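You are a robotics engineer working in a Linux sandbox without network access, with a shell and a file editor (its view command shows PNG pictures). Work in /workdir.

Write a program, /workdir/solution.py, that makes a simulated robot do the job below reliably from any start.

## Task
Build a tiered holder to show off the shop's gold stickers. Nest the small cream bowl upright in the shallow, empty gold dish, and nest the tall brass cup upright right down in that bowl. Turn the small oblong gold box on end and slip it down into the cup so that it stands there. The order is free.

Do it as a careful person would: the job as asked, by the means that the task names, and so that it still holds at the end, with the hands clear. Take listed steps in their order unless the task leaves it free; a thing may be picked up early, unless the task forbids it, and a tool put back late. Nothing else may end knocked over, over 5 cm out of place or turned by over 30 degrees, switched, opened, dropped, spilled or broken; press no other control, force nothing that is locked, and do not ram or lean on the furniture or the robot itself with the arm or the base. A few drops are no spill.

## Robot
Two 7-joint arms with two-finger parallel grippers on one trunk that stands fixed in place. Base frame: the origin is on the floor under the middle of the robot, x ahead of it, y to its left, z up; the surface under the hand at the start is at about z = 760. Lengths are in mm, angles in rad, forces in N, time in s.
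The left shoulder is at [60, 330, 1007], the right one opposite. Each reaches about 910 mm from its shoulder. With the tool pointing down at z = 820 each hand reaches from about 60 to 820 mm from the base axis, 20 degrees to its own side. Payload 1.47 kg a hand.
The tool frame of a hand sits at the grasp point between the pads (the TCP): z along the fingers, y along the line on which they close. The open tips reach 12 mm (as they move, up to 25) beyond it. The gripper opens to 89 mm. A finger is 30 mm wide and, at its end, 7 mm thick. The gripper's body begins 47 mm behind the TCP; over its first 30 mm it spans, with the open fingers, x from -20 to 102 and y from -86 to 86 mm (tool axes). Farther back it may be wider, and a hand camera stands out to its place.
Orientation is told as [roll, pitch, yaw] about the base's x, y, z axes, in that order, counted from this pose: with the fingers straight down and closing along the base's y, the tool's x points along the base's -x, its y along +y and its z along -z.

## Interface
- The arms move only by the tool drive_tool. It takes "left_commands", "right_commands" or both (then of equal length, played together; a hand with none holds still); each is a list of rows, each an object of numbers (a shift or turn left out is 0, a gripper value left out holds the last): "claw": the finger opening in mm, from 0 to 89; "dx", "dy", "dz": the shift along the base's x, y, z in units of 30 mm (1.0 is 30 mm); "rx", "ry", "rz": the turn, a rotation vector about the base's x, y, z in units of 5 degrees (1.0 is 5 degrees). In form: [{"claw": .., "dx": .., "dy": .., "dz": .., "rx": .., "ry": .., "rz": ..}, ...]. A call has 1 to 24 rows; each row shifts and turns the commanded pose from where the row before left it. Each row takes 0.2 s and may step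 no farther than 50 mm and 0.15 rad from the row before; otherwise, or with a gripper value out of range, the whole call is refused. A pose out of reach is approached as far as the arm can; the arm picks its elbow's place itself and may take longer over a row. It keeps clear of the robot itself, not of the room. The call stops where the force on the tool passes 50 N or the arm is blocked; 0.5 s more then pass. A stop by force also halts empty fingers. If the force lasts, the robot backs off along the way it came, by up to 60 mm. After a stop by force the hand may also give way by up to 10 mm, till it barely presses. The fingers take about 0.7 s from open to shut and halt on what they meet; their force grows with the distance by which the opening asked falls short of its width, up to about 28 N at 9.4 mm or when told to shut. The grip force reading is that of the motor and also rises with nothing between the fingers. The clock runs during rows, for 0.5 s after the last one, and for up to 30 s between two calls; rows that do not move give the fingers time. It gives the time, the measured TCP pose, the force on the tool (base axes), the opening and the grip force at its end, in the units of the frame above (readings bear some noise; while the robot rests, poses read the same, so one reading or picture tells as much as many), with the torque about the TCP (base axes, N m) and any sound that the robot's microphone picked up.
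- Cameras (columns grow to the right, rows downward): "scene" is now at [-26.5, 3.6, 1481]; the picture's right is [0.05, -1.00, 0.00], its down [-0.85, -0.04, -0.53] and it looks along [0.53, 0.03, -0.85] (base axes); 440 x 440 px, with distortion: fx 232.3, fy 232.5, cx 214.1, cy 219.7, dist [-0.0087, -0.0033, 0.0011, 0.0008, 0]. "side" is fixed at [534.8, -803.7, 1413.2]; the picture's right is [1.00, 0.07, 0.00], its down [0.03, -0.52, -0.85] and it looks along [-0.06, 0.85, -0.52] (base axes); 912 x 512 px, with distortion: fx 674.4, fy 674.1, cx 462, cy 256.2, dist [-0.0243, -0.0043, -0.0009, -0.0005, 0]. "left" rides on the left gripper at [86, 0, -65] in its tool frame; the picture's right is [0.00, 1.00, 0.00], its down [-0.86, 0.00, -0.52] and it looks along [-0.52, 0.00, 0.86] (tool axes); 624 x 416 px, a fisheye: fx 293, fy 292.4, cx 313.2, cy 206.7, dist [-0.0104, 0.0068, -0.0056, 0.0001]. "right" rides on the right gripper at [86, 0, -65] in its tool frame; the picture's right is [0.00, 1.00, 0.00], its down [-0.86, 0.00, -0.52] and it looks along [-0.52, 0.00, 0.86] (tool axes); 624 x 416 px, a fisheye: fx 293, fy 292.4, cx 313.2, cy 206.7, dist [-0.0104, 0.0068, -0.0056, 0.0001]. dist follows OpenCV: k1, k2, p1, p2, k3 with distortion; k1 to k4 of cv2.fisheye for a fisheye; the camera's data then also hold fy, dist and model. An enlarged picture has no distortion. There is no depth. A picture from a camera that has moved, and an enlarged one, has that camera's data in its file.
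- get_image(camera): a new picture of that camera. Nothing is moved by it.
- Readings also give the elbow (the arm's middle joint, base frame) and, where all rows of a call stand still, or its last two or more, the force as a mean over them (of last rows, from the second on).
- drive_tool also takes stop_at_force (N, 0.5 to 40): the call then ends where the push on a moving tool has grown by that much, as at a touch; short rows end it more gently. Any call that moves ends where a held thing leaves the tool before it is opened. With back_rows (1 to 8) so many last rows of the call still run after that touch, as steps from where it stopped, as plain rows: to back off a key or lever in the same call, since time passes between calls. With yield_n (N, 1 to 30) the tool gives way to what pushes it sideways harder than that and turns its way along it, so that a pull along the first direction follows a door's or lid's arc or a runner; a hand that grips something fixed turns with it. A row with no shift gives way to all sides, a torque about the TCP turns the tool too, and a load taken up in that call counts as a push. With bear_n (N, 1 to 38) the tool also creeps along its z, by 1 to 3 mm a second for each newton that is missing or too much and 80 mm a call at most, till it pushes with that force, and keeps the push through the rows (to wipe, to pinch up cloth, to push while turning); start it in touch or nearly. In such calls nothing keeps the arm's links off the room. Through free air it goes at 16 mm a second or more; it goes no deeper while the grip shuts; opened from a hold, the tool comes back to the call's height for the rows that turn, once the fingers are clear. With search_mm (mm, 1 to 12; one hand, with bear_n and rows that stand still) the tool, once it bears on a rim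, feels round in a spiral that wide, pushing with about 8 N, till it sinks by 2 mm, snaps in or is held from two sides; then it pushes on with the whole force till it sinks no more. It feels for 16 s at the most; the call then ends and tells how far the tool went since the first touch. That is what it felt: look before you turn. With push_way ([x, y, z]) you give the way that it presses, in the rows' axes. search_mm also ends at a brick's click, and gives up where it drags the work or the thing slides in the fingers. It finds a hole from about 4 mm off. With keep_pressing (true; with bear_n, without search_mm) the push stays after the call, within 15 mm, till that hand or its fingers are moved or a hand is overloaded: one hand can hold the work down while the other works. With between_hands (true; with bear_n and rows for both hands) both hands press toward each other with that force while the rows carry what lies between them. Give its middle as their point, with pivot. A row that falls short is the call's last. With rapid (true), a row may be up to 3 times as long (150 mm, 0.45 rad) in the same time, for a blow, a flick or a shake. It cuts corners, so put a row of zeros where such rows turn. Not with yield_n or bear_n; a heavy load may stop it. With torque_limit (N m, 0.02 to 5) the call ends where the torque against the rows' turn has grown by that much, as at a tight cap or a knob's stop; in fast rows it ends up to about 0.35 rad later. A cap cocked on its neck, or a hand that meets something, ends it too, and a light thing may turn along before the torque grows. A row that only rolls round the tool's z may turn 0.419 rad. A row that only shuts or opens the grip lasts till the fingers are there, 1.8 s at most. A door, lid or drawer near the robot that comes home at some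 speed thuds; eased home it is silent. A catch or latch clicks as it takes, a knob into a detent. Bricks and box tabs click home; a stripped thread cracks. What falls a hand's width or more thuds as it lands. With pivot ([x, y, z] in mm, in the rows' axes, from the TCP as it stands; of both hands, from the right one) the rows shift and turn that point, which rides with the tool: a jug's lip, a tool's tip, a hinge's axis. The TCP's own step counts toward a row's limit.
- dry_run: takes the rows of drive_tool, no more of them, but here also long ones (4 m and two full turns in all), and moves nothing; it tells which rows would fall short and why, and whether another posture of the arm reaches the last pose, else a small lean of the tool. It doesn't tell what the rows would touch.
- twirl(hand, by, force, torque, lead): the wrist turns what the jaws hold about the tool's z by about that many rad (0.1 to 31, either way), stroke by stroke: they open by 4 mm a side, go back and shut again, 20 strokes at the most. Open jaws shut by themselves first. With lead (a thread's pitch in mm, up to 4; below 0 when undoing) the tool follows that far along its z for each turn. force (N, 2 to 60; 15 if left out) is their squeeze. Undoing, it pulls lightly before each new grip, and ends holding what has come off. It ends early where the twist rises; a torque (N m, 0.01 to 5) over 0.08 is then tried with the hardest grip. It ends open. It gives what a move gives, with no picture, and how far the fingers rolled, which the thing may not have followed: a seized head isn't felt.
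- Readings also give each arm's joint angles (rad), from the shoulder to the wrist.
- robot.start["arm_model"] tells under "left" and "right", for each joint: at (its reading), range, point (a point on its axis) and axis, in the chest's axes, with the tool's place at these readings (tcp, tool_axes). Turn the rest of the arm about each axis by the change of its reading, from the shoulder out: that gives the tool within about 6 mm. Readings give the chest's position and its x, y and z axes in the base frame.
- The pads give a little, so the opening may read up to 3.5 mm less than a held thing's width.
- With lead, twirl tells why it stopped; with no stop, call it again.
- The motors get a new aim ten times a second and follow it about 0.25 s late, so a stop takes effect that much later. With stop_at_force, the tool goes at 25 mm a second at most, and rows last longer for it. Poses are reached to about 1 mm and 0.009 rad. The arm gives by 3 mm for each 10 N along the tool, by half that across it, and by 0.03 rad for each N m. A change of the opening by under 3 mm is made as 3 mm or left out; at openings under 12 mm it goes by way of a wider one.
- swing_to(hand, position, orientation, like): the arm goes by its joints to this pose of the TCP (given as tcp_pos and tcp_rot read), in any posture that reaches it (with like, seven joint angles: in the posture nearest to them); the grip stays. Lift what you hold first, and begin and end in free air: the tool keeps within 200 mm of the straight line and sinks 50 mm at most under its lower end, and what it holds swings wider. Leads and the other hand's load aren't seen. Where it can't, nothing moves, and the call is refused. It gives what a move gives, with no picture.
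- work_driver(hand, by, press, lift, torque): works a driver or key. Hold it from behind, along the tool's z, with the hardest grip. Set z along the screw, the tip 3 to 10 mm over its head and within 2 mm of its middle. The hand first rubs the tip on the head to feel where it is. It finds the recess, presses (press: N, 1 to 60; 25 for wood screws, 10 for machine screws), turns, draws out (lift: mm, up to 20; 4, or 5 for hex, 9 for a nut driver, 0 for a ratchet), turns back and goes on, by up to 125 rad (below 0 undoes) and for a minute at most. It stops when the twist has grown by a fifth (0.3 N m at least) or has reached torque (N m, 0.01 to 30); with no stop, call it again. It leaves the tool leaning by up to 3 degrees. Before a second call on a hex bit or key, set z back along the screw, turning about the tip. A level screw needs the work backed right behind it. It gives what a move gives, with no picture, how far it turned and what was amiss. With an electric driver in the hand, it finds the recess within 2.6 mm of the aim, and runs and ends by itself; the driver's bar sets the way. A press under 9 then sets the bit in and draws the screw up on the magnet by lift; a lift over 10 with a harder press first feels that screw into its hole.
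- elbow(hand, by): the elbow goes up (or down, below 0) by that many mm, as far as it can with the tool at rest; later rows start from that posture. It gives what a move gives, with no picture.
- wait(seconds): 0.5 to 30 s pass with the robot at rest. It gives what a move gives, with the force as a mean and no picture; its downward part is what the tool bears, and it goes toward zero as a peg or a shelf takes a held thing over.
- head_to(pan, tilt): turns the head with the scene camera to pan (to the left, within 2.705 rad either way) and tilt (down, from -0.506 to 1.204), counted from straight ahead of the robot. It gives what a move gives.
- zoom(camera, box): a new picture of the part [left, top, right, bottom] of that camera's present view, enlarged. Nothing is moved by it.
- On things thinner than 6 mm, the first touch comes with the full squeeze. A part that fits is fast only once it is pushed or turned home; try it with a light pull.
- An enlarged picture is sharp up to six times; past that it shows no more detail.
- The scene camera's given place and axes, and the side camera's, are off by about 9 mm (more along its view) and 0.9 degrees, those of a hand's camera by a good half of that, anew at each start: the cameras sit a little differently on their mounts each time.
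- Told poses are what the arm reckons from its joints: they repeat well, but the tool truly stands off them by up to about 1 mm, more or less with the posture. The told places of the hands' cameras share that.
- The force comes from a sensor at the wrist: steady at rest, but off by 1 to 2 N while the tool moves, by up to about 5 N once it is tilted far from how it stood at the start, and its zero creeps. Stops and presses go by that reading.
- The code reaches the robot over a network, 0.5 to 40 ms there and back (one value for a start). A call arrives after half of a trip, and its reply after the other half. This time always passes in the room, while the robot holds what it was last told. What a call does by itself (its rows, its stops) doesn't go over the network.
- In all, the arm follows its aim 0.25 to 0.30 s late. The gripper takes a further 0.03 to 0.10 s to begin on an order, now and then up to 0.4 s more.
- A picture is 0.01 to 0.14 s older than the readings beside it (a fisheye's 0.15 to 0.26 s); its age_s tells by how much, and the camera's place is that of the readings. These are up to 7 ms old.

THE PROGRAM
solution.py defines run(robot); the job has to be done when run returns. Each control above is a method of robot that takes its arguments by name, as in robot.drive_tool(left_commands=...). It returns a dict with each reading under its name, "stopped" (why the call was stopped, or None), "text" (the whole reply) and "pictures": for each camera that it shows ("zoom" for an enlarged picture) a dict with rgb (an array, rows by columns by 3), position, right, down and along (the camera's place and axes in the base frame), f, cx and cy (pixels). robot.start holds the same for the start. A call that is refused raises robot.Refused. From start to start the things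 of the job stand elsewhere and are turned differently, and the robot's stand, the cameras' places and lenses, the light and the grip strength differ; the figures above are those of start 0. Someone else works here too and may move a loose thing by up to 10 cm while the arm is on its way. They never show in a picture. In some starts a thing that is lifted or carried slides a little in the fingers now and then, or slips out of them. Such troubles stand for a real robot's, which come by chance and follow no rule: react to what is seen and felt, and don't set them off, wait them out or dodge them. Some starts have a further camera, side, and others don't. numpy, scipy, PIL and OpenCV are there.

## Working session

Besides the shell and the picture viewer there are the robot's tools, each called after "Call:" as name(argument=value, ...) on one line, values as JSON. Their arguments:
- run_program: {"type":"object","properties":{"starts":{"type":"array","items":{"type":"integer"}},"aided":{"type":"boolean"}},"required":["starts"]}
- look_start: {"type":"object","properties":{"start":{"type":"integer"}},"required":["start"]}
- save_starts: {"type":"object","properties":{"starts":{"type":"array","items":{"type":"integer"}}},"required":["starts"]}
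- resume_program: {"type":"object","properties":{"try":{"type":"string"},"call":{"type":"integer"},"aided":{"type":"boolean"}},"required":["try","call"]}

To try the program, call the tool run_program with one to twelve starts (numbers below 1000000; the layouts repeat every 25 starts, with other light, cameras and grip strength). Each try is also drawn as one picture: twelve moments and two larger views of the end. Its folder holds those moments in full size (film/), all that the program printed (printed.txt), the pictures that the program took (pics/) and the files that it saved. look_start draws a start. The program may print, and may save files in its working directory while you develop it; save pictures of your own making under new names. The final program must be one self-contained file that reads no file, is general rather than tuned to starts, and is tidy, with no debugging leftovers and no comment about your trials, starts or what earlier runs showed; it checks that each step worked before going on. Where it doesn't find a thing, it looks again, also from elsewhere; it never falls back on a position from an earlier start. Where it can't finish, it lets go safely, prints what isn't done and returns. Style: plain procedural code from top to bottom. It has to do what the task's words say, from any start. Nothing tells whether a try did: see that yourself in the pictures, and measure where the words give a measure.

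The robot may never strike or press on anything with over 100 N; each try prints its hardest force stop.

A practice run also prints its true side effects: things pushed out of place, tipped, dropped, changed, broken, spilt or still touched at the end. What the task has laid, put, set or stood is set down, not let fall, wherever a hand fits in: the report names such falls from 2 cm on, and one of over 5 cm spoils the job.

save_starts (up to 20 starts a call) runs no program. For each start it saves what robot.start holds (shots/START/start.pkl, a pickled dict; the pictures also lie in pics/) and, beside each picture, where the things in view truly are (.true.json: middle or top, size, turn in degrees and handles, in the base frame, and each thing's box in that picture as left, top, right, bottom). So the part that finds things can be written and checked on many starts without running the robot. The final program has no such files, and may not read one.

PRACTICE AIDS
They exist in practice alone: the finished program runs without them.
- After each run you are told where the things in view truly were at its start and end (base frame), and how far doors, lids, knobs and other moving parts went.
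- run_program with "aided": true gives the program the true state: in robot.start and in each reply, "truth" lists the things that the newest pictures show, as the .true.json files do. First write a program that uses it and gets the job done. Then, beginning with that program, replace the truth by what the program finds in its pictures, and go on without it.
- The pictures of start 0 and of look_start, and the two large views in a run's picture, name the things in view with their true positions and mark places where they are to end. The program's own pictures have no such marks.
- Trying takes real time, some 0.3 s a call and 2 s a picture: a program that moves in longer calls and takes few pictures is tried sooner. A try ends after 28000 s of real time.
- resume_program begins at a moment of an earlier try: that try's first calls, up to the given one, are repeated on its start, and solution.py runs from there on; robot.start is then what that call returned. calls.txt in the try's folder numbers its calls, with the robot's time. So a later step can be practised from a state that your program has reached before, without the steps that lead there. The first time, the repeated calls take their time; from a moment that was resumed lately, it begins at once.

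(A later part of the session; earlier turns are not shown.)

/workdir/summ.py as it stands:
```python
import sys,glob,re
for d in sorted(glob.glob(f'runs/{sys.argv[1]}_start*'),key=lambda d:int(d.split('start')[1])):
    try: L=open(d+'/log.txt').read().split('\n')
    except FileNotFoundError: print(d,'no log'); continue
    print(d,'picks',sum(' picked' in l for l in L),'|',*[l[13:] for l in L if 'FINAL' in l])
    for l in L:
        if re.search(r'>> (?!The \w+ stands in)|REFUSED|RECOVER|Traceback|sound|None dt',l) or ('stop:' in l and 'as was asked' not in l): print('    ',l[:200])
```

Call:
run_program(starts=[234,235,236,237,238,239,240,241,242,243,244,245], aided=true)

```text
start 234: the program ran to its end; ended at 317 s after 214 calls; force stops 0; side effects: none; picture: runs/017_start234/film.png
truly, at the start (base frame, mm): small bowl middle [299.0, -252.0, 784.0], turned -76.0 degrees; coin dish top [261.0, -8.0, 762.0], turned -119.0 degrees; brass cup middle [338.0, 199.0, 810.0], turned 40.0 degrees; bead bowl top [299.0, -252.0, 765.0], turned -76.0 degrees; gold sticker box middle [817.0, -17.0, 775.0], turned -92.0 degrees; brass cup top [338.0, 199.0, 764.0], turned 40.0 degrees; wooden rubber stamp middle [490.0, -200.0, 799.0], turned -90.0 degrees; sticker pack middle [496.0, 145.0, 817.0], turned -90.0 degrees; sticker pack middle [524.0, 150.0, 819.0], turned -90.0 degrees; sticker pack middle [538.0, 155.0, 821.0], turned -90.0 degrees; sticker pack middle [552.0, 163.0, 817.0], turned -90.0 degrees; sticker pack middle [566.0, 148.0, 817.0], turned -90.0 degrees; sticker pack middle [582.0, 132.0, 825.0], turned -90.0 degrees; sticker pack middle [595.0, 145.0, 819.0], turned -90.0 degrees; kraft card middle [500.0,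 -70.0, 760.0], turned -93.0 degrees; sticker pack middle [609.0, 134.0, 822.0], turned -90.0 degrees
truly, at the end (base frame, mm): small bowl middle [263.0, -8.0, 788.0], turned -77.0 degrees; coin dish top [261.0, -8.0, 762.0], turned -119.0 degrees; brass cup middle [262.0, -8.0, 831.0], turned 40.0 degrees; bead bowl top [263.0, -8.0, 769.0], turned -77.0 degrees; gold sticker box middle [260.0, -6.0, 835.0], turned -52.0 degrees; brass cup top [264.0, -8.0, 785.0], turned 40.0 degrees; wrapping cloth middle [339.0, -681.0, 760.0], its own corners [[183.0, -522.0, 761.0], [181.0, -825.0, 761.0], [485.0, -833.0, 761.0], [487.0, -531.0, 761.0]], 100% lying open; polishing block middle [400.0, 750.0, 786.0], turned -90.0 degrees; eraser middle [485.0, 675.0, 766.0], turned -20.0 degrees; gift box middle [265.0, 835.0, 808.0], turned -87.0 degrees; backing card middle [540.0, -460.0, 761.0], turned -92.0 degrees; card drawer middle [380.0, 633.0, 659.0], slid to 0.0 (shut 0.0, open 300.0); polish tin lid middle [400.0, 845.0, 783.0], turned -90.0 degrees; postal scale tare button middle [529.0, -755.0, 779.0], slid to -0.0 (shut 0.0, open 2.0); ink pad middle [540.0, -330.0, 768.0], turned -90.0 degrees; beeswax polish tin middle [400.0, 845.0, 773.0], turned -90.0 degrees
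truly, parts that move: wrapping drawer slides from 0 (shut) to 300 (open) mm: 0 at the start, 0 to 0 on the way, 0 at the end; postal scale tare button slides from 0 (shut) to 2 (open) mm: -0 at the start, -0 to -0 on the way, -0 at the end; tape drawer slides from 0 (shut) to 300 (open) mm: 0 at the start, 0 to 0 on the way, 0 at the end; card drawer slides from 0 (shut) to 300 (open) mm: 0 at the start, 0 to 0 on the way, 0 at the end
While working on the cup: the fingers missed the cup
The bowl stands in the dish.
The cup stands in the bowl.
The box stands in the cup.

start 235: the program ran to its end; ended at 279 s after 190 calls; force stops 0; side effects: none; picture: runs/017_start235/film.png
truly, at the start (base frame, mm): small bowl middle [356.0, -242.0, 784.0], turned -170.0 degrees; coin dish top [280.0, -50.0, 762.0], turned 118.0 degrees; brass cup middle [299.0, 152.0, 810.0], turned -173.0 degrees; bead bowl top [356.0, -242.0, 765.0], turned -170.0 degrees; gold sticker box middle [817.0, 33.0, 775.0], turned -92.0 degrees; brass cup top [299.0, 152.0, 764.0], turned -173.0 degrees; wooden rubber stamp middle [490.0, -150.0, 799.0], turned -90.0 degrees; ink pad middle [540.0, -280.0, 768.0], turned -90.0 degrees; sticker pack middle [496.0, 195.0, 817.0], turned -90.0 degrees; coin dish middle [280.0, -50.0, 769.0], turned 118.0 degrees; kraft card middle [500.0, -20.0, 760.0], turned -93.0 degrees; sticker pack middle [524.0, 200.0, 819.0], turned -90.0 degrees; sticker pack middle [538.0, 205.0, 821.0], turned -90.0 degrees; sticker pack middle [552.0, 213.0, 817.0], turned -90.0 degrees; sticker pack middle [582.0, 182.0, 825.0], turned -90.0 degrees; backing card middle [540.0, -410.0, 761.0], turned -92.0 degrees
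truly, at the end (base frame, mm): small bowl middle [284.0, -52.0, 788.0], turned -169.0 degrees; coin dish top [280.0, -50.0, 762.0], turned 118.0 degrees; brass cup middle [283.0, -52.0, 831.0], turned -171.0 degrees; bead bowl top [284.0, -52.0, 769.0], turned -169.0 degrees; gold sticker box middle [282.0, -51.0, 835.0], turned -31.0 degrees; brass cup top [284.0, -52.0, 785.0], turned -171.0 degrees; wrapping cloth middle [339.0, -631.0, 760.0], its own corners [[183.0, -472.0, 761.0], [181.0, -775.0, 761.0], [485.0, -783.0, 761.0], [487.0, -481.0, 761.0]], 100% lying open; polishing block middle [400.0, 800.0, 786.0], turned -90.0 degrees; box lid middle [265.0, 885.0, 857.0], turned -87.0 degrees; eraser middle [485.0, 725.0, 766.0], turned -20.0 degrees; postal scale tare button middle [529.0, -705.0, 779.0], slid to -0.0 (shut 0.0, open 2.0); backing card middle [540.0, -410.0, 761.0], turned -92.0 degrees; gift box middle [265.0, 885.0, 808.0], turned -87.0 degrees; card drawer middle [380.0, 683.0, 659.0], slid to 0.0 (shut 0.0, open 300.0)
truly, parts that move: stamp frame slides from 0 (shut) to 14 (open) mm: -0 at the start, -0 to -0 on the way, -0 at the end; wrapping drawer slides from 0 (shut) to 300 (open) mm: 0 at the start, 0 to 0 on the way, 0 at the end; postal scale tare button slides from 0 (shut) to 2 (open) mm: -0 at the start, -0 to -0 on the way, -0 at the end; tape drawer slides from 0 (shut) to 300 (open) mm: 0 at the start, 0 to 0 on the way, 0 at the end; card drawer slides from 0 (shut) to 300 (open) mm: 0 at the start, 0 to 0 on the way, 0 at the end
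The bowl stands in the dish.
The cup stands in the bowl.
The box stands in the cup.

start 236: the program ran to its end; ended at 285 s after 192 calls; force stops 0; side effects: none; picture: runs/017_start236/film.png
truly, at the start (base frame, mm): small bowl middle [332.0, -197.0, 784.0], turned -142.0 degrees; coin dish top [356.0, 57.0, 762.0], turned -91.0 degrees; brass cup middle [303.0, 250.0, 810.0], turned 128.0 degrees; bead bowl top [332.0, -197.0, 765.0], turned -142.0 degrees; gold sticker box middle [817.0, 33.0, 775.0], turned -92.0 degrees; brass cup top [303.0, 250.0, 764.0], turned 128.0 degrees; sticker pack middle [496.0, 195.0, 817.0], turned -90.0 degrees; wooden rubber stamp middle [490.0, -150.0, 799.0], turned -90.0 degrees; sticker pack middle [524.0, 200.0, 819.0], turned -90.0 degrees; sticker pack middle [538.0, 205.0, 821.0], turned -90.0 degrees; sticker pack middle [552.0, 213.0, 817.0], turned -90.0 degrees; sticker pack middle [566.0, 198.0, 817.0], turned -90.0 degrees; sticker pack middle [582.0, 182.0, 825.0], turned -90.0 degrees; sticker pack middle [595.0, 195.0, 819.0], turned -90.0 degrees; clear tray middle [552.0, 198.0, 785.0], turned -90.0 degrees; sticker pack middle [609.0, 184.0, 822.0], turned -90.0 degrees
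truly, at the end (base frame, mm): small bowl middle [356.0, 56.0, 788.0], turned -142.0 degrees; coin dish top [356.0, 57.0, 762.0], turned -91.0 degrees; brass cup middle [356.0, 56.0, 831.0], turned 127.0 degrees; bead bowl top [356.0, 56.0, 769.0], turned -142.0 degrees; gold sticker box middle [355.0, 57.0, 835.0], turned -52.0 degrees; brass cup top [357.0, 56.0, 785.0], turned 127.0 degrees; wrapping cloth middle [339.0, -631.0, 760.0], its own corners [[183.0, -472.0, 761.0], [181.0, -775.0, 761.0], [485.0, -783.0, 761.0], [487.0, -481.0, 761.0]], 100% lying open; polishing block middle [400.0, 800.0, 786.0], turned -90.0 degrees; box lid middle [265.0, 885.0, 857.0], turned -87.0 degrees; eraser middle [485.0, 725.0, 766.0], turned -20.0 degrees; postal scale tare button middle [529.0, -705.0, 779.0], slid to -0.0 (shut 0.0, open 2.0); backing card middle [540.0, -410.0, 761.0], turned -92.0 degrees; gift box middle [265.0, 885.0, 808.0], turned -87.0 degrees; card drawer middle [380.0, 683.0, 659.0], slid to 0.0 (shut 0.0, open 300.0)
truly, parts that move: stamp frame slides from 0 (shut) to 14 (open) mm: -0 at the start, -0 to -0 on the way, -0 at the end; wrapping drawer slides from 0 (shut) to 300 (open) mm: 0 at the start, 0 to 0 on the way, 0 at the end; card drawer slides from 0 (shut) to 300 (open) mm: 0 at the start, 0 to 0 on the way, 0 at the end; postal scale tare button slides from 0 (shut) to 2 (open) mm: -0 at the start, -0 to -0 on the way, -0 at the end; tape drawer slides from 0 (shut) to 300 (open) mm: 0 at the start, 0 to 0 on the way, 0 at the end
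The bowl stands in the dish.
The cup stands in the bowl.
The box stands in the cup.

start 237: the program ran to its end; ended at 346 s after 231 calls; force stops 0; side effects: none; picture: runs/017_start237/film.png
truly, at the start (base frame, mm): small bowl middle [246.0, -73.0, 784.0], turned -67.0 degrees; coin dish top [394.0, 21.0, 762.0], turned -94.0 degrees; brass cup middle [387.0, 252.0, 810.0], turned 114.0 degrees; bead bowl top [246.0, -73.0, 765.0], turned -67.0 degrees; gold sticker box middle [817.0, 33.0, 775.0], turned -92.0 degrees; brass cup top [387.0, 252.0, 764.0], turned 114.0 degrees; wooden rubber stamp middle [490.0, -150.0, 799.0], turned -90.0 degrees; coin dish middle [394.0, 21.0, 769.0], turned -94.0 degrees; sticker pack middle [496.0, 195.0, 817.0], turned -90.0 degrees; kraft card middle [500.0, -20.0, 760.0], turned -93.0 degrees; sticker pack middle [524.0, 200.0, 819.0], turned -90.0 degrees; sticker pack middle [538.0, 205.0, 821.0], turned -90.0 degrees; sticker pack middle [552.0, 213.0, 817.0], turned -90.0 degrees; sticker pack middle [566.0, 198.0, 817.0], turned -90.0 degrees; sticker pack middle [582.0, 182.0, 825.0], turned -90.0 degrees; ink pad middle [540.0, -280.0, 768.0], turned -90.0 degrees
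truly, at the end (base frame, mm): small bowl middle [394.0, 22.0, 788.0], turned -62.0 degrees; coin dish top [394.0, 21.0, 762.0], turned -94.0 degrees; brass cup middle [394.0, 22.0, 831.0], turned 115.0 degrees; bead bowl top [394.0, 22.0, 769.0], turned -62.0 degrees; gold sticker box middle [394.0, 25.0, 835.0], turned -71.0 degrees; brass cup top [395.0, 21.0, 785.0], turned 115.0 degrees; wrapping cloth middle [339.0, -631.0, 760.0], its own corners [[183.0, -472.0, 761.0], [181.0, -775.0, 761.0], [485.0, -783.0, 761.0], [487.0, -481.0, 761.0]], 100% lying open; polishing block middle [400.0, 800.0, 786.0], turned -90.0 degrees; box lid middle [265.0, 885.0, 857.0], turned -87.0 degrees; eraser middle [485.0, 725.0, 766.0], turned -20.0 degrees; postal scale tare button middle [529.0, -705.0, 779.0], slid to -0.0 (shut 0.0, open 2.0); backing card middle [540.0, -410.0, 761.0], turned -92.0 degrees; gift box middle [265.0, 885.0, 808.0], turned -87.0 degrees; card drawer middle [380.0, 683.0, 659.0], slid to 0.0 (shut 0.0, open 300.0)
truly, parts that move: stamp frame slides from 0 (shut) to 14 (open) mm: -0 at the start, -0 to -0 on the way, -0 at the end; wrapping drawer slides from 0 (shut) to 300 (open) mm: 0 at the start, 0 to 0 on the way, 0 at the end; postal scale tare button slides from 0 (shut) to 2 (open) mm: -0 at the start, -0 to -0 on the way, -0 at the end; card drawer slides from 0 (shut) to 300 (open) mm: 0 at the start, 0 to 0 on the way, 0 at the end; tape drawer slides from 0 (shut) to 300 (open) mm: 0 at the start, 0 to 0 on the way, 0 at the end
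While working on the bowl: the bowl is no longer where it was
While working on the box: stopped in row 11 (left hand): the held thing left the tool; the commanded pose is now the measured one
The bowl stands in the dish.
The cup stands in the bowl.
The box stands in the cup.

start 238: the program ran to its end; ended at 276 s after 190 calls; force stops 0; side effects: none; picture: runs/017_start238/film.png
truly, at the start (base frame, mm): small bowl middle [363.0, -215.0, 784.0], turned 171.0 degrees; coin dish top [389.0, 60.0, 762.0], turned -79.0 degrees; brass cup middle [225.0, 98.0, 810.0], turned 88.0 degrees; bead bowl top [363.0, -215.0, 765.0], turned 171.0 degrees; gold sticker box middle [817.0, 83.0, 775.0], turned -92.0 degrees; brass cup top [225.0, 98.0, 764.0], turned 88.0 degrees; wooden rubber stamp middle [490.0, -100.0, 799.0], turned -90.0 degrees; ink pad middle [540.0, -230.0, 768.0], turned -90.0 degrees; coin dish middle [389.0, 60.0, 769.0], turned -79.0 degrees; sticker pack middle [496.0, 245.0, 817.0], turned -90.0 degrees; sticker pack middle [524.0, 250.0, 819.0], turned -90.0 degrees; sticker pack middle [538.0, 255.0, 821.0], turned -90.0 degrees; sticker pack middle [582.0, 232.0, 825.0], turned -90.0 degrees; kraft card middle [500.0, 30.0, 760.0], turned -93.0 degrees; sticker pack middle [552.0, 263.0, 817.0], turned -90.0 degrees; sticker pack middle [566.0, 248.0, 817.0], turned -90.0 degrees
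truly, at the end (base frame, mm): small bowl middle [390.0, 62.0, 788.0], turned -151.0 degrees; coin dish top [389.0, 60.0, 762.0], turned -79.0 degrees; brass cup middle [390.0, 62.0, 831.0], turned 89.0 degrees; bead bowl top [390.0, 62.0, 769.0], turned -151.0 degrees; gold sticker box middle [388.0, 63.0, 835.0], turned -12.0 degrees; brass cup top [391.0, 61.0, 785.0], turned 89.0 degrees; wrapping cloth middle [339.0, -581.0, 760.0], its own corners [[183.0, -422.0, 761.0], [181.0, -725.0, 761.0], [485.0, -733.0, 761.0], [487.0, -431.0, 761.0]], 100% lying open; postal scale tare button middle [529.0, -655.0, 779.0], slid to -0.0 (shut 0.0, open 2.0); eraser middle [485.0, 775.0, 766.0], turned -20.0 degrees; backing card middle [540.0, -360.0, 761.0], turned -92.0 degrees; polishing block middle [400.0, 850.0, 786.0], turned -90.0 degrees; sticker pack middle [496.0, 245.0, 817.0], turned -90.0 degrees; postal scale middle [615.0, -600.0, 769.0], turned -90.0 degrees
truly, parts that move: stamp frame slides from 0 (shut) to 14 (open) mm: -0 at the start, -0 to -0 on the way, -0 at the end; wrapping drawer slides from 0 (shut) to 300 (open) mm: 0 at the start, 0 to 0 on the way, 0 at the end; postal scale tare button slides from 0 (shut) to 2 (open) mm: -0 at the start, -0 to -0 on the way, -0 at the end; tape drawer slides from 0 (shut) to 300 (open) mm: 0 at the start, 0 to 0 on the way, 0 at the end
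The bowl stands in the dish.
The cup stands in the bowl.
The box stands in the cup.

start 239: the program ran to its end; ended at 282 s after 190 calls; force stops 0; side effects: none; picture: runs/017_start239/film.png
truly, at the start (base frame, mm): small bowl middle [308.0, -237.0, 784.0], turned -123.0 degrees; coin dish top [378.0, 53.0, 762.0], turned -120.0 degrees; brass cup middle [284.0, 210.0, 810.0], turned 39.0 degrees; bead bowl top [308.0, -237.0, 765.0], turned -123.0 degrees; gold sticker box middle [817.0, 83.0, 775.0], turned -92.0 degrees; brass cup top [284.0, 210.0, 764.0], turned 39.0 degrees; sticker pack middle [496.0, 245.0, 817.0], turned -90.0 degrees; sticker pack middle [524.0, 250.0, 819.0], turned -90.0 degrees; sticker pack middle [538.0, 255.0, 821.0], turned -90.0 degrees; sticker pack middle [552.0, 263.0, 817.0], turned -90.0 degrees; sticker pack middle [566.0, 248.0, 817.0], turned -90.0 degrees; sticker pack middle [582.0, 232.0, 825.0], turned -90.0 degrees; sticker pack middle [595.0, 245.0, 819.0], turned -90.0 degrees; sticker pack middle [609.0, 234.0, 822.0], turned -90.0 degrees; clear tray middle [552.0, 248.0, 785.0], turned -90.0 degrees; coin dish middle [378.0, 53.0, 769.0], turned -120.0 degrees
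truly, at the end (base frame, mm): small bowl middle [378.0, 54.0, 788.0], turned -101.0 degrees; coin dish top [378.0, 53.0, 762.0], turned -120.0 degrees; brass cup middle [377.0, 55.0, 831.0], turned 41.0 degrees; bead bowl top [378.0, 54.0, 769.0], turned -101.0 degrees; gold sticker box middle [377.0, 57.0, 835.0], turned -12.0 degrees; brass cup top [379.0, 54.0, 785.0], turned 41.0 degrees; wrapping cloth middle [339.0, -581.0, 760.0], its own corners [[183.0, -422.0, 761.0], [181.0, -725.0, 761.0], [485.0, -733.0, 761.0], [487.0, -431.0, 761.0]], 100% lying open; postal scale tare button middle [529.0, -655.0, 779.0], slid to -0.0 (shut 0.0, open 2.0); eraser middle [485.0, 775.0, 766.0], turned -20.0 degrees; backing card middle [540.0, -360.0, 761.0], turned -92.0 degrees; polishing block middle [400.0, 850.0, 786.0], turned -90.0 degrees; sticker pack middle [496.0, 245.0, 817.0], turned -90.0 degrees; postal scale middle [615.0, -600.0, 769.0], turned -90.0 degrees; box lid middle [265.0, 935.0, 857.0], turned -87.0 degrees
truly, parts that move: stamp frame slides from 0 (shut) to 14 (open) mm: -0 at the start, -0 to -0 on the way, -0 at the end; wrapping drawer slides from 0 (shut) to 300 (open) mm: 0 at the start, 0 to 0 on the way, 0 at the end; postal scale tare button slides from 0 (shut) to 2 (open) mm: -0 at the start, -0 to -0 on the way, -0 at the end; tape drawer slides from 0 (shut) to 300 (open) mm: 0 at the start, 0 to 0 on the way, 0 at the end
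The bowl stands in the dish.
The cup stands in the bowl.
The box stands in the cup.

start 240: the program ran to its end; ended at 284 s after 189 calls; force stops 0; side effects: none; picture: runs/017_start240/film.png
truly, at the start (base frame, mm): small bowl middle [257.0, -197.0, 784.0], turned -52.0 degrees; coin dish top [340.0, 41.0, 762.0], turned -40.0 degrees; brass cup middle [266.0, 192.0, 810.0], turned -140.0 degrees; bead bowl top [257.0, -197.0, 765.0], turned -52.0 degrees; gold sticker box middle [817.0, 33.0, 775.0], turned -92.0 degrees; brass cup top [266.0, 192.0, 764.0], turned -140.0 degrees; sticker pack middle [496.0, 195.0, 817.0], turned -90.0 degrees; sticker pack middle [524.0, 200.0, 819.0], turned -90.0 degrees; sticker pack middle [538.0, 205.0, 821.0], turned -90.0 degrees; sticker pack middle [552.0, 213.0, 817.0], turned -90.0 degrees; sticker pack middle [566.0, 198.0, 817.0], turned -90.0 degrees; sticker pack middle [582.0, 182.0, 825.0], turned -90.0 degrees; sticker pack middle [595.0, 195.0, 819.0], turned -90.0 degrees; sticker pack middle [609.0, 184.0, 822.0], turned -90.0 degrees; clear tray middle [552.0, 198.0, 785.0], turned -90.0 degrees; wooden rubber stamp middle [490.0, -150.0, 799.0], turned -90.0 degrees
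truly, at the end (base frame, mm): small bowl middle [341.0, 41.0, 788.0], turned -53.0 degrees; coin dish top [340.0, 41.0, 762.0], turned -40.0 degrees; brass cup middle [341.0, 41.0, 831.0], turned -137.0 degrees; bead bowl top [341.0, 41.0, 769.0], turned -53.0 degrees; gold sticker box middle [338.0, 42.0, 835.0], turned -11.0 degrees; brass cup top [342.0, 41.0, 785.0], turned -137.0 degrees; wrapping cloth middle [339.0, -631.0, 760.0], its own corners [[183.0, -472.0, 761.0], [181.0, -775.0, 761.0], [485.0, -783.0, 761.0], [487.0, -481.0, 761.0]], 100% lying open; polishing block middle [400.0, 800.0, 786.0], turned -90.0 degrees; box lid middle [265.0, 885.0, 857.0], turned -87.0 degrees; eraser middle [485.0, 725.0, 766.0], turned -20.0 degrees; postal scale tare button middle [529.0, -705.0, 779.0], slid to -0.0 (shut 0.0, open 2.0); backing card middle [540.0, -410.0, 761.0], turned -92.0 degrees; gift box middle [265.0, 885.0, 808.0], turned -87.0 degrees; card drawer middle [380.0, 683.0, 659.0], slid to 0.0 (shut 0.0, open 300.0)
truly, parts that move: card drawer slides from 0 (shut) to 300 (open) mm: 0 at the start, 0 to 0 on the way, 0 at the end; stamp frame slides from 0 (shut) to 14 (open) mm: -0 at the start, -0 to -0 on the way, -0 at the end; wrapping drawer slides from 0 (shut) to 300 (open) mm: 0 at the start, 0 to 0 on the way, 0 at the end; postal scale tare button slides from 0 (shut) to 2 (open) mm: -0 at the start, -0 to -0 on the way, -0 at the end; tape drawer slides from 0 (shut) to 300 (open) mm: 0 at the start, 0 to 0 on the way, 0 at the end
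The bowl stands in the dish.
The cup stands in the bowl.
The box stands in the cup.

start 241: the program ran to its end; ended at 267 s after 187 calls; force stops 0; side effects: none; picture: runs/017_start241/film.png
truly, at the start (base frame, mm): small bowl middle [243.0, 15.0, 784.0], turned -176.0 degrees; coin dish top [326.0, 166.0, 762.0], turned -69.0 degrees; brass cup middle [305.0, 366.0, 810.0], turned 119.0 degrees; bead bowl top [243.0, 15.0, 765.0], turned -176.0 degrees; gold sticker box middle [817.0, 83.0, 775.0], turned -92.0 degrees; brass cup top [305.0, 366.0, 764.0], turned 119.0 degrees; wooden rubber stamp middle [490.0, -100.0, 799.0], turned -90.0 degrees; kraft card middle [500.0, 30.0, 760.0], turned -93.0 degrees; greeting card box middle [699.0, -48.0, 793.0], turned -90.0 degrees; greeting card box middle [683.0, 71.0, 793.0], turned -90.0 degrees; sticker pack middle [496.0, 245.0, 817.0], turned -90.0 degrees; ink pad middle [540.0, -230.0, 768.0], turned -90.0 degrees; sticker pack middle [582.0, 232.0, 825.0], turned -90.0 degrees; sticker pack middle [524.0, 250.0, 819.0], turned -90.0 degrees; greeting card box middle [699.0, -48.0, 771.0], turned -90.0 degrees; sticker pack middle [538.0, 255.0, 821.0], turned -90.0 degrees
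truly, at the end (base frame, mm): small bowl middle [329.0, 166.0, 788.0], turned 165.0 degrees; coin dish top [326.0, 166.0, 762.0], turned -69.0 degrees; brass cup middle [329.0, 166.0, 831.0], turned 121.0 degrees; bead bowl top [329.0, 166.0, 769.0], turned 165.0 degrees; gold sticker box middle [328.0, 165.0, 835.0], turned -92.0 degrees; brass cup top [329.0, 166.0, 785.0], turned 121.0 degrees; wrapping cloth middle [339.0, -581.0, 760.0], its own corners [[183.0, -422.0, 761.0], [181.0, -725.0, 761.0], [485.0, -733.0, 761.0], [487.0, -431.0, 761.0]], 100% lying open; postal scale tare button middle [529.0, -655.0, 779.0], slid to -0.0 (shut 0.0, open 2.0); eraser middle [485.0, 775.0, 766.0], turned -20.0 degrees; polishing block middle [400.0, 850.0, 786.0], turned -90.0 degrees; backing card middle [540.0, -360.0, 761.0], turned -92.0 degrees; sticker pack middle [496.0, 245.0, 817.0], turned -90.0 degrees; postal scale middle [615.0, -600.0, 769.0], turned -90.0 degrees; box lid middle [265.0, 935.0, 857.0], turned -87.0 degrees; sticker pack middle [524.0, 250.0, 819.0], turned -90.0 degrees
truly, parts that move: stamp frame slides from 0 (shut) to 14 (open) mm: -0 at the start, -0 to -0 on the way, -0 at the end; wrapping drawer slides from 0 (shut) to 300 (open) mm: 0 at the start, 0 to 0 on the way, 0 at the end; postal scale tare button slides from 0 (shut) to 2 (open) mm: -0 at the start, -0 to -0 on the way, -0 at the end; tape drawer slides from 0 (shut) to 300 (open) mm: 0 at the start, 0 to 0 on the way, 0 at the end
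The bowl stands in the dish.
The cup stands in the bowl.
The box stands in the cup.

start 242: the program ran to its end; ended at 330 s after 212 calls; force stops 0; side effects: none; picture: runs/017_start242/film.png
truly, at the start (base frame, mm): small bowl middle [383.0, -115.0, 784.0], turned -88.0 degrees; coin dish top [327.0, 119.0, 762.0], turned 134.0 degrees; brass cup middle [369.0, 361.0, 810.0], turned 73.0 degrees; bead bowl top [383.0, -115.0, 765.0], turned -88.0 degrees; gold sticker box middle [817.0, 83.0, 775.0], turned -92.0 degrees; brass cup top [369.0, 361.0, 764.0], turned 73.0 degrees; wooden rubber stamp middle [490.0, -100.0, 799.0], turned -90.0 degrees; sticker pack middle [496.0, 245.0, 817.0], turned -90.0 degrees; sticker pack middle [524.0, 250.0, 819.0], turned -90.0 degrees; sticker pack middle [538.0, 255.0, 821.0], turned -90.0 degrees; sticker pack middle [552.0, 263.0, 817.0], turned -90.0 degrees; sticker pack middle [566.0, 248.0, 817.0], turned -90.0 degrees; kraft card middle [500.0, 30.0, 760.0], turned -93.0 degrees; sticker pack middle [582.0, 232.0, 825.0], turned -90.0 degrees; sticker pack middle [595.0, 245.0, 819.0], turned -90.0 degrees; sticker pack middle [609.0, 234.0, 822.0], turned -90.0 degrees
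truly, at the end (base frame, mm): small bowl middle [327.0, 120.0, 788.0], turned -66.0 degrees; coin dish top [327.0, 119.0, 762.0], turned 134.0 degrees; brass cup middle [327.0, 120.0, 831.0], turned 73.0 degrees; bead bowl top [327.0, 120.0, 769.0], turned -66.0 degrees; gold sticker box middle [327.0, 119.0, 835.0], turned 29.0 degrees; brass cup top [327.0, 120.0, 785.0], turned 73.0 degrees; wrapping cloth middle [339.0, -581.0, 760.0], its own corners [[183.0, -422.0, 761.0], [181.0, -725.0, 761.0], [485.0, -733.0, 761.0], [487.0, -431.0, 761.0]], 100% lying open; postal scale tare button middle [529.0, -655.0, 779.0], slid to -0.0 (shut 0.0, open 2.0); eraser middle [485.0, 775.0, 766.0], turned -20.0 degrees; polishing block middle [400.0, 850.0, 786.0], turned -90.0 degrees; backing card middle [540.0, -360.0, 761.0], turned -92.0 degrees; sticker pack middle [496.0, 245.0, 817.0], turned -90.0 degrees; box lid middle [265.0, 935.0, 857.0], turned -87.0 degrees; postal scale middle [615.0, -600.0, 769.0], turned -90.0 degrees
truly, parts that move: stamp frame slides from 0 (shut) to 14 (open) mm: -0 at the start, -0 to -0 on the way, -0 at the end; wrapping drawer slides from 0 (shut) to 300 (open) mm: 0 at the start, 0 to 0 on the way, 0 at the end; postal scale tare button slides from 0 (shut) to 2 (open) mm: -0 at the start, -0 to -0 on the way, -0 at the end; tape drawer slides from 0 (shut) to 300 (open) mm: 0 at the start, 0 to 0 on the way, 0 at the end
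While working on the box: stopped in row 4 (left hand): the held thing left the tool; the commanded pose is now the measured one
The bowl stands in the dish.
The cup stands in the bowl.
The box stands in the cup.

start 243: the program ran to its end; ended at 285 s after 189 calls; force stops 0; side effects: none; picture: runs/017_start243/film.png
truly, at the start (base frame, mm): small bowl middle [335.0, -151.0, 784.0], turned 180.0 degrees; coin dish top [262.0, 84.0, 762.0], turned -49.0 degrees; brass cup middle [379.0, 261.0, 810.0], turned 46.0 degrees; bead bowl top [335.0, -151.0, 765.0], turned 180.0 degrees; gold sticker box middle [817.0, 83.0, 775.0], turned -92.0 degrees; brass cup top [379.0, 261.0, 764.0], turned 46.0 degrees; sticker pack middle [496.0, 245.0, 817.0], turned -90.0 degrees; sticker pack middle [524.0, 250.0, 819.0], turned -90.0 degrees; sticker pack middle [538.0, 255.0, 821.0], turned -90.0 degrees; sticker pack middle [552.0, 263.0, 817.0], turned -90.0 degrees; sticker pack middle [566.0, 248.0, 817.0], turned -90.0 degrees; sticker pack middle [582.0, 232.0, 825.0], turned -90.0 degrees; sticker pack middle [595.0, 245.0, 819.0], turned -90.0 degrees; clear tray middle [552.0, 248.0, 785.0], turned -90.0 degrees; sticker pack middle [609.0, 234.0, 822.0], turned -90.0 degrees; wooden rubber stamp middle [490.0, -100.0, 799.0], turned -90.0 degrees
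truly, at the end (base frame, mm): small bowl middle [263.0, 84.0, 788.0], turned 140.0 degrees; coin dish top [262.0, 84.0, 762.0], turned -49.0 degrees; brass cup middle [263.0, 83.0, 831.0], turned 46.0 degrees; bead bowl top [263.0, 84.0, 769.0], turned 140.0 degrees; gold sticker box middle [263.0, 83.0, 835.0], turned -172.0 degrees; brass cup top [263.0, 84.0, 785.0], turned 46.0 degrees; wrapping cloth middle [339.0, -581.0, 760.0], its own corners [[183.0, -422.0, 761.0], [181.0, -725.0, 761.0], [485.0, -733.0, 761.0], [487.0, -431.0, 761.0]], 100% lying open; postal scale tare button middle [529.0, -655.0, 779.0], slid to -0.0 (shut 0.0, open 2.0); eraser middle [485.0, 775.0, 766.0], turned -20.0 degrees; polishing block middle [400.0, 850.0, 786.0], turned -90.0 degrees; backing card middle [540.0, -360.0, 761.0], turned -92.0 degrees; sticker pack middle [496.0, 245.0, 817.0], turned -90.0 degrees; box lid middle [265.0, 935.0, 857.0], turned -87.0 degrees; postal scale middle [615.0, -600.0, 769.0], turned -90.0 degrees; sticker pack middle [524.0, 250.0, 819.0], turned -90.0 degrees
truly, parts that move: stamp frame slides from 0 (shut) to 14 (open) mm: -0 at the start, -0 to -0 on the way, -0 at the end; wrapping drawer slides from 0 (shut) to 300 (open) mm: 0 at the start, 0 to 0 on the way, 0 at the end; postal scale tare button slides from 0 (shut) to 2 (open) mm: -0 at the start, -0 to -0 on the way, -0 at the end; tape drawer slides from 0 (shut) to 300 (open) mm: 0 at the start, 0 to 0 on the way, 0 at the end
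The bowl stands in the dish.
The cup stands in the bowl.
The box stands in the cup.

start 244: the program ran to its end; ended at 277 s after 191 calls; force stops 0; side effects: none; picture: runs/017_start244/film.png
truly, at the start (base frame, mm): small bowl middle [299.0, -153.0, 784.0], turned -99.0 degrees; coin dish top [324.0, 6.0, 762.0], turned -156.0 degrees; brass cup middle [316.0, 244.0, 810.0], turned -174.0 degrees; bead bowl top [299.0, -153.0, 765.0], turned -99.0 degrees; gold sticker box middle [817.0, 33.0, 775.0], turned -92.0 degrees; brass cup top [316.0, 244.0, 764.0], turned -174.0 degrees; wooden rubber stamp middle [490.0, -150.0, 799.0], turned -90.0 degrees; sticker pack middle [496.0, 195.0, 817.0], turned -90.0 degrees; coin dish middle [324.0, 6.0, 769.0], turned -156.0 degrees; sticker pack middle [524.0, 200.0, 819.0], turned -90.0 degrees; sticker pack middle [538.0, 205.0, 821.0], turned -90.0 degrees; kraft card middle [500.0, -20.0, 760.0], turned -93.0 degrees; sticker pack middle [552.0, 213.0, 817.0], turned -90.0 degrees; sticker pack middle [566.0, 198.0, 817.0], turned -90.0 degrees; sticker pack middle [582.0, 182.0, 825.0], turned -90.0 degrees; sticker pack middle [595.0, 195.0, 819.0], turned -90.0 degrees
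truly, at the end (base frame, mm): small bowl middle [326.0, 7.0, 788.0], turned -116.0 degrees; coin dish top [324.0, 6.0, 762.0], turned -156.0 degrees; brass cup middle [326.0, 7.0, 831.0], turned -178.0 degrees; bead bowl top [326.0, 7.0, 769.0], turned -116.0 degrees; gold sticker box middle [323.0, 8.0, 835.0], turned -12.0 degrees; brass cup top [327.0, 7.0, 785.0], turned -178.0 degrees; wrapping cloth middle [339.0, -631.0, 760.0], its own corners [[183.0, -472.0, 761.0], [181.0, -775.0, 761.0], [485.0, -783.0, 761.0], [487.0, -481.0, 761.0]], 100% lying open; polishing block middle [400.0, 800.0, 786.0], turned -90.0 degrees; box lid middle [265.0, 885.0, 857.0], turned -87.0 degrees; eraser middle [485.0, 725.0, 766.0], turned -20.0 degrees; postal scale tare button middle [529.0, -705.0, 779.0], slid to -0.0 (shut 0.0, open 2.0); backing card middle [540.0, -410.0, 761.0], turned -92.0 degrees; gift box middle [265.0, 885.0, 808.0], turned -87.0 degrees; card drawer middle [380.0, 683.0, 659.0], slid to 0.0 (shut 0.0, open 300.0)
truly, parts that move: stamp frame slides from 0 (shut) to 14 (open) mm: -0 at the start, -0 to -0 on the way, -0 at the end; wrapping drawer slides from 0 (shut) to 300 (open) mm: 0 at the start, 0 to 0 on the way, 0 at the end; postal scale tare button slides from 0 (shut) to 2 (open) mm: -0 at the start, -0 to -0 on the way, -0 at the end; card drawer slides from 0 (shut) to 300 (open) mm: 0 at the start, 0 to 0 on the way, 0 at the end; tape drawer slides from 0 (shut) to 300 (open) mm: 0 at the start, 0 to 0 on the way, 0 at the end
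The bowl stands in the dish.
The cup stands in the bowl.
The box stands in the cup.

start 245: the program ran to its end; ended at 284 s after 191 calls; force stops 0; side effects: none; picture: runs/017_start245/film.png
truly, at the start (base frame, mm): small bowl middle [307.0, -281.0, 784.0], turned -146.0 degrees; coin dish top [336.0, -70.0, 762.0], turned -136.0 degrees; brass cup middle [294.0, 182.0, 810.0], turned 3.0 degrees; bead bowl top [307.0, -281.0, 765.0], turned -146.0 degrees; gold sticker box middle [817.0, -17.0, 775.0], turned -92.0 degrees; brass cup top [294.0, 182.0, 764.0], turned 3.0 degrees; sticker pack middle [496.0, 145.0, 817.0], turned -90.0 degrees; sticker pack middle [524.0, 150.0, 819.0], turned -90.0 degrees; sticker pack middle [538.0, 155.0, 821.0], turned -90.0 degrees; sticker pack middle [552.0, 163.0, 817.0], turned -90.0 degrees; sticker pack middle [582.0, 132.0, 825.0], turned -90.0 degrees; sticker pack middle [566.0, 148.0, 817.0], turned -90.0 degrees; sticker pack middle [595.0, 145.0, 819.0], turned -90.0 degrees; sticker pack middle [609.0, 134.0, 822.0], turned -90.0 degrees; clear tray middle [552.0, 148.0, 785.0], turned -90.0 degrees; kraft card middle [500.0, -70.0, 760.0], turned -93.0 degrees
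truly, at the end (base frame, mm): small bowl middle [337.0, -70.0, 788.0], turned -147.0 degrees; coin dish top [336.0, -70.0, 762.0], turned -136.0 degrees; brass cup middle [336.0, -70.0, 831.0], turned 3.0 degrees; bead bowl top [337.0, -70.0, 769.0], turned -147.0 degrees; gold sticker box middle [335.0, -68.0, 835.0], turned -51.0 degrees; brass cup top [337.0, -71.0, 785.0], turned 3.0 degrees; wrapping cloth middle [339.0, -681.0, 760.0], its own corners [[183.0, -522.0, 761.0], [181.0, -825.0, 761.0], [485.0, -833.0, 761.0], [487.0, -531.0, 761.0]], 100% lying open; box lid middle [265.0, 835.0, 857.0], turned -87.0 degrees; polishing block middle [400.0, 750.0, 786.0], turned -90.0 degrees; eraser middle [485.0, 675.0, 766.0], turned -20.0 degrees; gift box middle [265.0, 835.0, 808.0], turned -87.0 degrees; backing card middle [540.0, -460.0, 761.0], turned -92.0 degrees; card drawer middle [380.0, 633.0, 659.0], slid to 0.0 (shut 0.0, open 300.0); polish tin lid middle [400.0, 845.0, 783.0], turned -90.0 degrees; postal scale tare button middle [529.0, -755.0, 779.0], slid to -0.0 (shut 0.0, open 2.0); ink pad middle [540.0, -330.0, 768.0], turned -90.0 degrees
truly, parts that move: postal scale tare button slides from 0 (shut) to 2 (open) mm: -0 at the start, -0 to -0 on the way, -0 at the end; tape drawer slides from 0 (shut) to 300 (open) mm: 0 at the start, 0 to 0 on the way, 0 at the end; card drawer slides from 0 (shut) to 300 (open) mm: 0 at the start, 0 to 0 on the way, 0 at the end
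The bowl stands in the dish.
The cup stands in the bowl.
The box stands in the cup.
```

```bash
cd /workdir && python summ.py 017 | cut -c1-200; grep -E "picked|RECOVER|recognise.*box|>>|let go|held" runs/017_start234/log.txt | cut -c1-200 | sed -n 1,16p; grep -E "picked|RECOVER|recognise.*box|>>" runs/017_start237/log.txt runs/017_start242/log.txt| cut -c18-200
```

```text
runs/017_start234 picks 4 | {'dish': ([261.0, -8.0, 769.0], 0), 'bowl': ([263.0, -8.0, 788.0], 0), 'cup': ([262.0, -8.0, 831.0], 2), 'box': ([260.0, -6.0, 835.0], 89)}
      160.1 >> While working on the cup: the fingers missed the cup
      160.1 RECOVER left [368.5 173.6 858.1] [230.   -0.1   0.3] w 29.9 q [ 0.4 -0.2  0.   2.6  0.   0.7  1.3]
runs/017_start235 picks 4 | {'dish': ([280.0, -50.0, 769.0], 0), 'bowl': ([284.0, -52.0, 788.0], 0), 'cup': ([283.0, -52.0, 831.0], 1), 'box': ([282.0, -51.0, 835.0], 90)}
      176.7 recognise [27, 28] None dt 0.88
runs/017_start236 picks 4 | {'dish': ([356.0, 57.0, 769.0], 0), 'bowl': ([356.0, 56.0, 788.0], 0), 'cup': ([356.0, 56.0, 831.0], 2), 'box': ([355.0, 57.0, 835.0], 89)}
runs/017_start237 picks 5 | {'dish': ([394.0, 21.0, 769.0], 0), 'bowl': ([394.0, 22.0, 788.0], 0), 'cup': ([394.0, 22.0, 831.0], 1), 'box': ([394.0, 25.0, 835.0], 90)}
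       99.3 >> While working on the bowl: the bowl is no longer where it was
       99.3 RECOVER left [256.  -13.6 872.5] [170.2  -0.3  12.3] w 29.5 q [ 1.  -0.2  0.   2.6  0.3  0.6  0.6]
      283.7   stop: stopped in row 11 (left hand): the held thing left the tool; the commanded pose is now the
      286.5 >> While working on the box: stopped in row 11 (left hand): the held thing left the tool; the commanded pose is now the measured one
      286.5 RECOVER left [ 390.3  200.2 1027.5] [168.1   0.   -0.3] w 0.0 q [ 0.3 -0.4  0.1  2.3  0.   1.3  0.1]
runs/017_start238 picks 4 | {'dish': ([389.0, 60.0, 769.0], 0), 'bowl': ([390.0, 62.0, 788.0], 0), 'cup': ([390.0, 62.0, 831.0], 1), 'box': ([388.0, 63.0, 835.0], 91)}
runs/017_start239 picks 4 | {'dish': ([378.0, 53.0, 769.0], 0), 'bowl': ([378.0, 54.0, 788.0], 0), 'cup': ([377.0, 55.0, 831.0], 2), 'box': ([377.0, 57.0, 835.0], 91)}
runs/017_start240 picks 4 | {'dish': ([340.0, 41.0, 769.0], 0), 'bowl': ([341.0, 41.0, 788.0], 0), 'cup': ([341.0, 41.0, 831.0], 2), 'box': ([338.0, 42.0, 835.0], 90)}
runs/017_start241 picks 4 | {'dish': ([326.0, 166.0, 769.0], 0), 'bowl': ([329.0, 166.0, 788.0], 0), 'cup': ([329.0, 166.0, 831.0], 1), 'box': ([328.0, 165.0, 835.0], 89)}
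      163.4 recognise [27, 28] None dt 0.61
runs/017_start242 picks 5 | {'dish': ([327.0, 119.0, 769.0], 0), 'bowl': ([327.0, 120.0, 788.0], 0), 'cup': ([327.0, 120.0, 831.0], 1), 'box': ([327.0, 119.0, 835.0], 90)}
      222.1   stop: stopped in row 4 (left hand): the held thing left the tool; the commanded pose is now the 
      223.3 >> While working on the box: stopped in row 4 (left hand): the held thing left the tool; the commanded pose is now the measured one
      223.3 RECOVER left [350.9 355.8 843.5] [219.6 -24.   -0.1] w 0.0 q [ 0.1 -0.1 -0.4  2.5  0.2  1.1  0.4]
runs/017_start243 picks 4 | {'dish': ([262.0, 84.0, 769.0], 0), 'bowl': ([263.0, 84.0, 788.0], 0), 'cup': ([263.0, 83.0, 831.0], 1), 'box': ([263.0, 83.0, 835.0], 91)}
runs/017_start244 picks 4 | {'dish': ([324.0, 6.0, 769.0], 0), 'bowl': ([326.0, 7.0, 788.0], 0), 'cup': ([326.0, 7.0, 831.0], 2), 'box': ([323.0, 8.0, 835.0], 90)}
      174.9 recognise [27, 28] None dt 0.88
runs/017_start245 picks 4 | {'dish': ([336.0, -70.0, 769.0], 0), 'bowl': ([337.0, -70.0, 788.0], 0), 'cup': ([336.0, -70.0, 831.0], 1), 'box': ([335.0, -68.0, 835.0], 90)}
  53.6 recognise [1, 2, 3] box [816.4 -18.9 777.1] lean 89.0 sup 0.78 shown 1.00 | err [-0.6 -1.9  2.1] true tilt 0 z [760.0, 791.0] dt 8.97
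 110.1 picked right [ 350.4 -234.   815.1] [289.9   0.1 -12. ] w 6.1 q [ 0.3 -0.1 -0.   2.6 -0.   0.8 -1.6] bowl [ 299.6 -252.4  808. ] lean 0.0 sup 1.00 shown 0.96 | err [ 0.6 -0.4  0.3] true tilt 0 
 116.7 held 20 bowl [261.1  -7.  843.5] lean 0.5 sup 0.98 shown 0.69 | err [-0.   0.2 -0.2] true tilt 0 z [795.0, 844.0]
 120.7 let go right [314.8   9.6 819.5] [290.    0.5 -11.9] w 6.1 q [ 0.6  0.2  0.3  2.2  0.1  0.9 -1.1] foot [262.6  -7.5 764.4] F [0.7, 0.4, -1.1]
 160.1 >> While working on the cup: the fingers missed the cup
 160.1 RECOVER left [368.5 173.6 858.1] [230.   -0.1   0.3] w 29.9 q [ 0.4 -0.2  0.   2.6  0.   0.7  1.3]
 192.5 picked left [323.9 106.  858.4] [230.    0.    0.1] w 6.4 q [ 0.7 -0.2  0.   2.6  0.   0.7  1.6] cup [293.4 131.  860. ] lean 0.0 sup 0.96 shown 0.97 | err [ 0.4 -1.   0. ] true tilt 0 z [760.0
 198.8 held 31 cup [264.3  -7.8 931.3] lean 0.5 sup 0.99 shown 0.65 | err [-0.4 -0.   0.3] true tilt 1 z [830.0, 931.0]
 203.6 let go left [292.5 -33.7 880.9] [229.7  -0.3   0.3] w 6.4 q [ 0.8 -0.   0.2  2.3  0.   0.8  1.9] foot [263.4  -8.6 782.3] F [-0.2, 0.3, -2.4]
 222.0 recognise [34, 35] box [817.4 -18.  777.6] lean 89.9 sup 0.94 shown 1.00 | err [ 0.4 -1.   2.6] true tilt 0 z [760.0, 791.0] dt 1.25
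 238.4 picked left [801.8 -17.9 791.1] [177.5  37.8  -0.1] w 37.7 q [ 0.5  1.2 -0.1  1.  -0.4  0.4  0.8] box [816.9 -18.4 775.3] lean 90.0 sup 0.95 shown 1.00 | err [-0.1 -1.4  0.3] true tilt 0 z [760
 256.5 held 37 box [333.4 201.1 865.3] lean 0.4 sup 1.00 shown 0.58 | err [ 0.4 -0.9  0.3] true tilt 90 z [814.0, 915.0]
 261.4 let go left [340.4 209.  825.1] [217.6 -51.8  -0.1] w 37.1 q [ 0.3  0.3 -0.3  2.3  0.6  1.4  0.3] foot [330.4 200.3 761. ] F [0.3, 0.6, 0.1]
 272.1 recognise [38, 39] box [330.9 200.7 811.3] lean 0.6 sup 1.00 shown 1.00 | err [ 0.9 -0.3  1.3] true tilt 90 z [760.0, 860.0] dt 1.98
 284.6 picked left [330.6 200.  857.6] [127.6  -0.3   0.2] w 30.4 q [ 0.4 -0.4  0.   2.8  0.   0.8 -0.5] box [330.8 200.5 810. ] lean 0.0 sup 1.00 shown 1.00 | err [ 0.8 -0.5  0. ] true tilt 90 z [760
 293.3 held 41 box [259.9  -6.9 980.7] lean 0.9 sup 0.98 shown 0.77 | err [-0.1  0.1  0.7] true tilt 90 z [930.0, 1030.0]
/log.txt:  53.9 recognise [1, 2, 3] box [815.4  32.6 776.8] lean 89.8 sup 0.91 shown 1.00 | err [-1.6 -0.4  1.8] true tilt 0 z [760.0, 791.0] dt 9.27
/log.txt:  99.3 >> While working on the bowl: the bowl is no longer where it was
/log.txt:  99.3 RECOVER left [256.  -13.6 872.5] [170.2  -0.3  12.3] w 29.5 q [ 1.  -0.2  0.   2.6  0.3  0.6  0.6]
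/log.txt: 136.9 picked right [307.8 -94.5 814.8] [149.9   0.   12.1] w 6.0 q [ 0.7 -0.   0.1  2.5 -0.1  0.8  1.4] bowl [ 280.1 -141.7  808. ] lean 0.0 sup 1.00 shown 0.96 | err [0.1 0
/log.txt: 188.2 picked left [406.6 218.2 857.7] [210.1  -0.2   0.3] w 6.5 q [ 0.3 -0.2  0.   2.6  0.   0.7  0.8] cup [386.4 251.3 860. ] lean 0.0 sup 0.95 shown 0.96 | err [-0.6 -0.7 
/log.txt: 218.1 recognise [34, 35] box [816.2  32.1 776.1] lean 89.5 sup 0.97 shown 1.00 | err [-0.8 -0.9  1.1] true tilt 0 z [760.0, 791.0] dt 1.81
/log.txt: 234.1 picked left [801.2  33.2 792. ] [177.7  38.1   0. ] w 37.5 q [ 0.5  1.1 -0.1  1.2 -0.4  0.3  0.8] box [816.   32.  775.3] lean 90.0 sup 0.97 shown 1.00 | err [-1.  -1.
/log.txt: 267.4 recognise [38, 39] box [359.6 262.4 810.2] lean 0.7 sup 1.00 shown 1.00 | err [-1.4 -0.6  0.2] true tilt 90 z [760.0, 860.0] dt 1.46
/log.txt: 281.0 picked left [359.4 261.9 857. ] [168.1  -0.1   0.1] w 30.5 q [ 0.2 -0.4  0.   2.8  0.   0.8  0. ] box [359.6 262.3 810. ] lean 0.0 sup 1.00 shown 1.00 | err [-1.4 -0.7
/log.txt: 286.5 >> While working on the box: stopped in row 11 (left hand): the held thing left the tool; the commanded pose is now the measured one
/log.txt: 286.5 RECOVER left [ 390.3  200.2 1027.5] [168.1   0.   -0.3] w 0.0 q [ 0.3 -0.4  0.1  2.3  0.   1.3  0.1]
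/log.txt: 294.1 recognise [41, 42] box [387.6 198.6 813.2] lean 0.6 sup 1.00 shown 1.00 | err [-1.4 -1.4  3.2] true tilt 90 z [760.0, 860.0] dt 10.08
/log.txt: 314.3 picked left [388.2 199.2 858.2] [168.6  -0.3  -0.3] w 30.8 q [ 0.4 -0.2  0.   2.6  0.   0.8  0.2] box [387.7 199.4 810. ] lean 0.0 sup 1.00 shown 1.00 | err [-1.3 -0.6
/log.txt: 340.9 recognise [45, 46] box [392.1  22.8 835.8] lean 3.0 sup 0.99 shown 1.00 | err [-1.9 -2.2  0.8] true tilt 90 z [785.0, 886.0] dt 1.29
/log.txt: 345.9 >> The bowl stands in the dish.
/log.txt: 345.9 >> The cup stands in the bowl.
/log.txt: 345.9 >> The box stands in the cup.
/log.txt:  53.0 recognise [1, 2, 3] box [818.   83.2 774.6] lean 88.8 sup 1.00 shown 1.00 | err [ 1.   0.2 -0.4] true tilt 0 z [760.0, 791.0] dt 7.97
/log.txt: 106.1 picked right [374.6 -61.  814.8] [370.1   0.1 -11.9] w 6.0 q [ 0.8  0.1 -0.   2.3 -0.2  0.8 -2.4] bowl [ 383.3 -114.8  808. ] lean 0.0 sup 1.00 shown 0.96 | err [0.3 0
/log.txt: 157.4 picked left [405.6 374.2 857.8] [290.9   0.    0.1] w 6.5 q [-0.2 -0.2  0.1  2.6  0.   0.7  1.8] cup [368.9 360.4 860. ] lean 0.0 sup 0.98 shown 0.97 | err [-0.1 -0.6 
/log.txt: 189.4 recognise [29, 30] box [816.7  82.3 776.5] lean 89.5 sup 0.97 shown 1.00 | err [-0.3 -0.7  1.5] true tilt 0 z [760.0, 791.0] dt 1.8
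/log.txt: 206.5 picked left [801.9  82.6 792.3] [178.2  37.8   0. ] w 37.6 q [ 0.4  1.  -0.2  1.3 -0.4  0.2  0.7] box [816.5  82.4 775.3] lean 90.0 sup 0.98 shown 1.00 | err [-0.5 -0.
/log.txt: 223.3 >> While working on the box: stopped in row 4 (left hand): the held thing left the tool; the commanded pose is now the measured one
/log.txt: 223.3 RECOVER left [350.9 355.8 843.5] [219.6 -24.   -0.1] w 0.0 q [ 0.1 -0.1 -0.4  2.5  0.2  1.1  0.4]
/log.txt: 233.4 recognise [32, 33] box [315.9 328.8 775.3] lean 88.7 sup 0.99 shown 1.00 | err [-1.1  0.8  0.3] true tilt 0 z [760.0, 791.0] dt 1.43
/log.txt: 253.4 picked left [327.4 337.8 792.5] [37.5 38.1  0. ] w 37.2 q [-0.2  0.2 -0.1  2.4  0.3  1.2 -2.9] box [316.  329.  775.3] lean 90.0 sup 1.00 shown 1.00 | err [-1.   1.   
/log.txt: 279.1 recognise [36, 37] box [362.4 347.2 809.7] lean 0.2 sup 0.91 shown 1.00 | err [-0.6  0.2 -0.3] true tilt 90 z [760.0, 860.0] dt 1.53
/log.txt: 292.8 picked left [361.4 347.  857.7] [28.5  0.1  0.1] w 30.4 q [ 0.  -0.4 -0.1  2.8 -0.   0.8 -2.7] box [362.3 347.4 810. ] lean 0.0 sup 0.93 shown 1.00 | err [-0.7  0.4  0
/log.txt: 324.8 recognise [40, 41] box [324.4 118.6 835.8] lean 1.9 sup 1.00 shown 1.00 | err [-2.6 -0.4  0.8] true tilt 90 z [785.0, 885.0] dt 1.56
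/log.txt: 329.6 >> The bowl stands in the dish.
/log.txt: 329.6 >> The cup stands in the bowl.
/log.txt: 329.6 >> The box stands in the cup.
```

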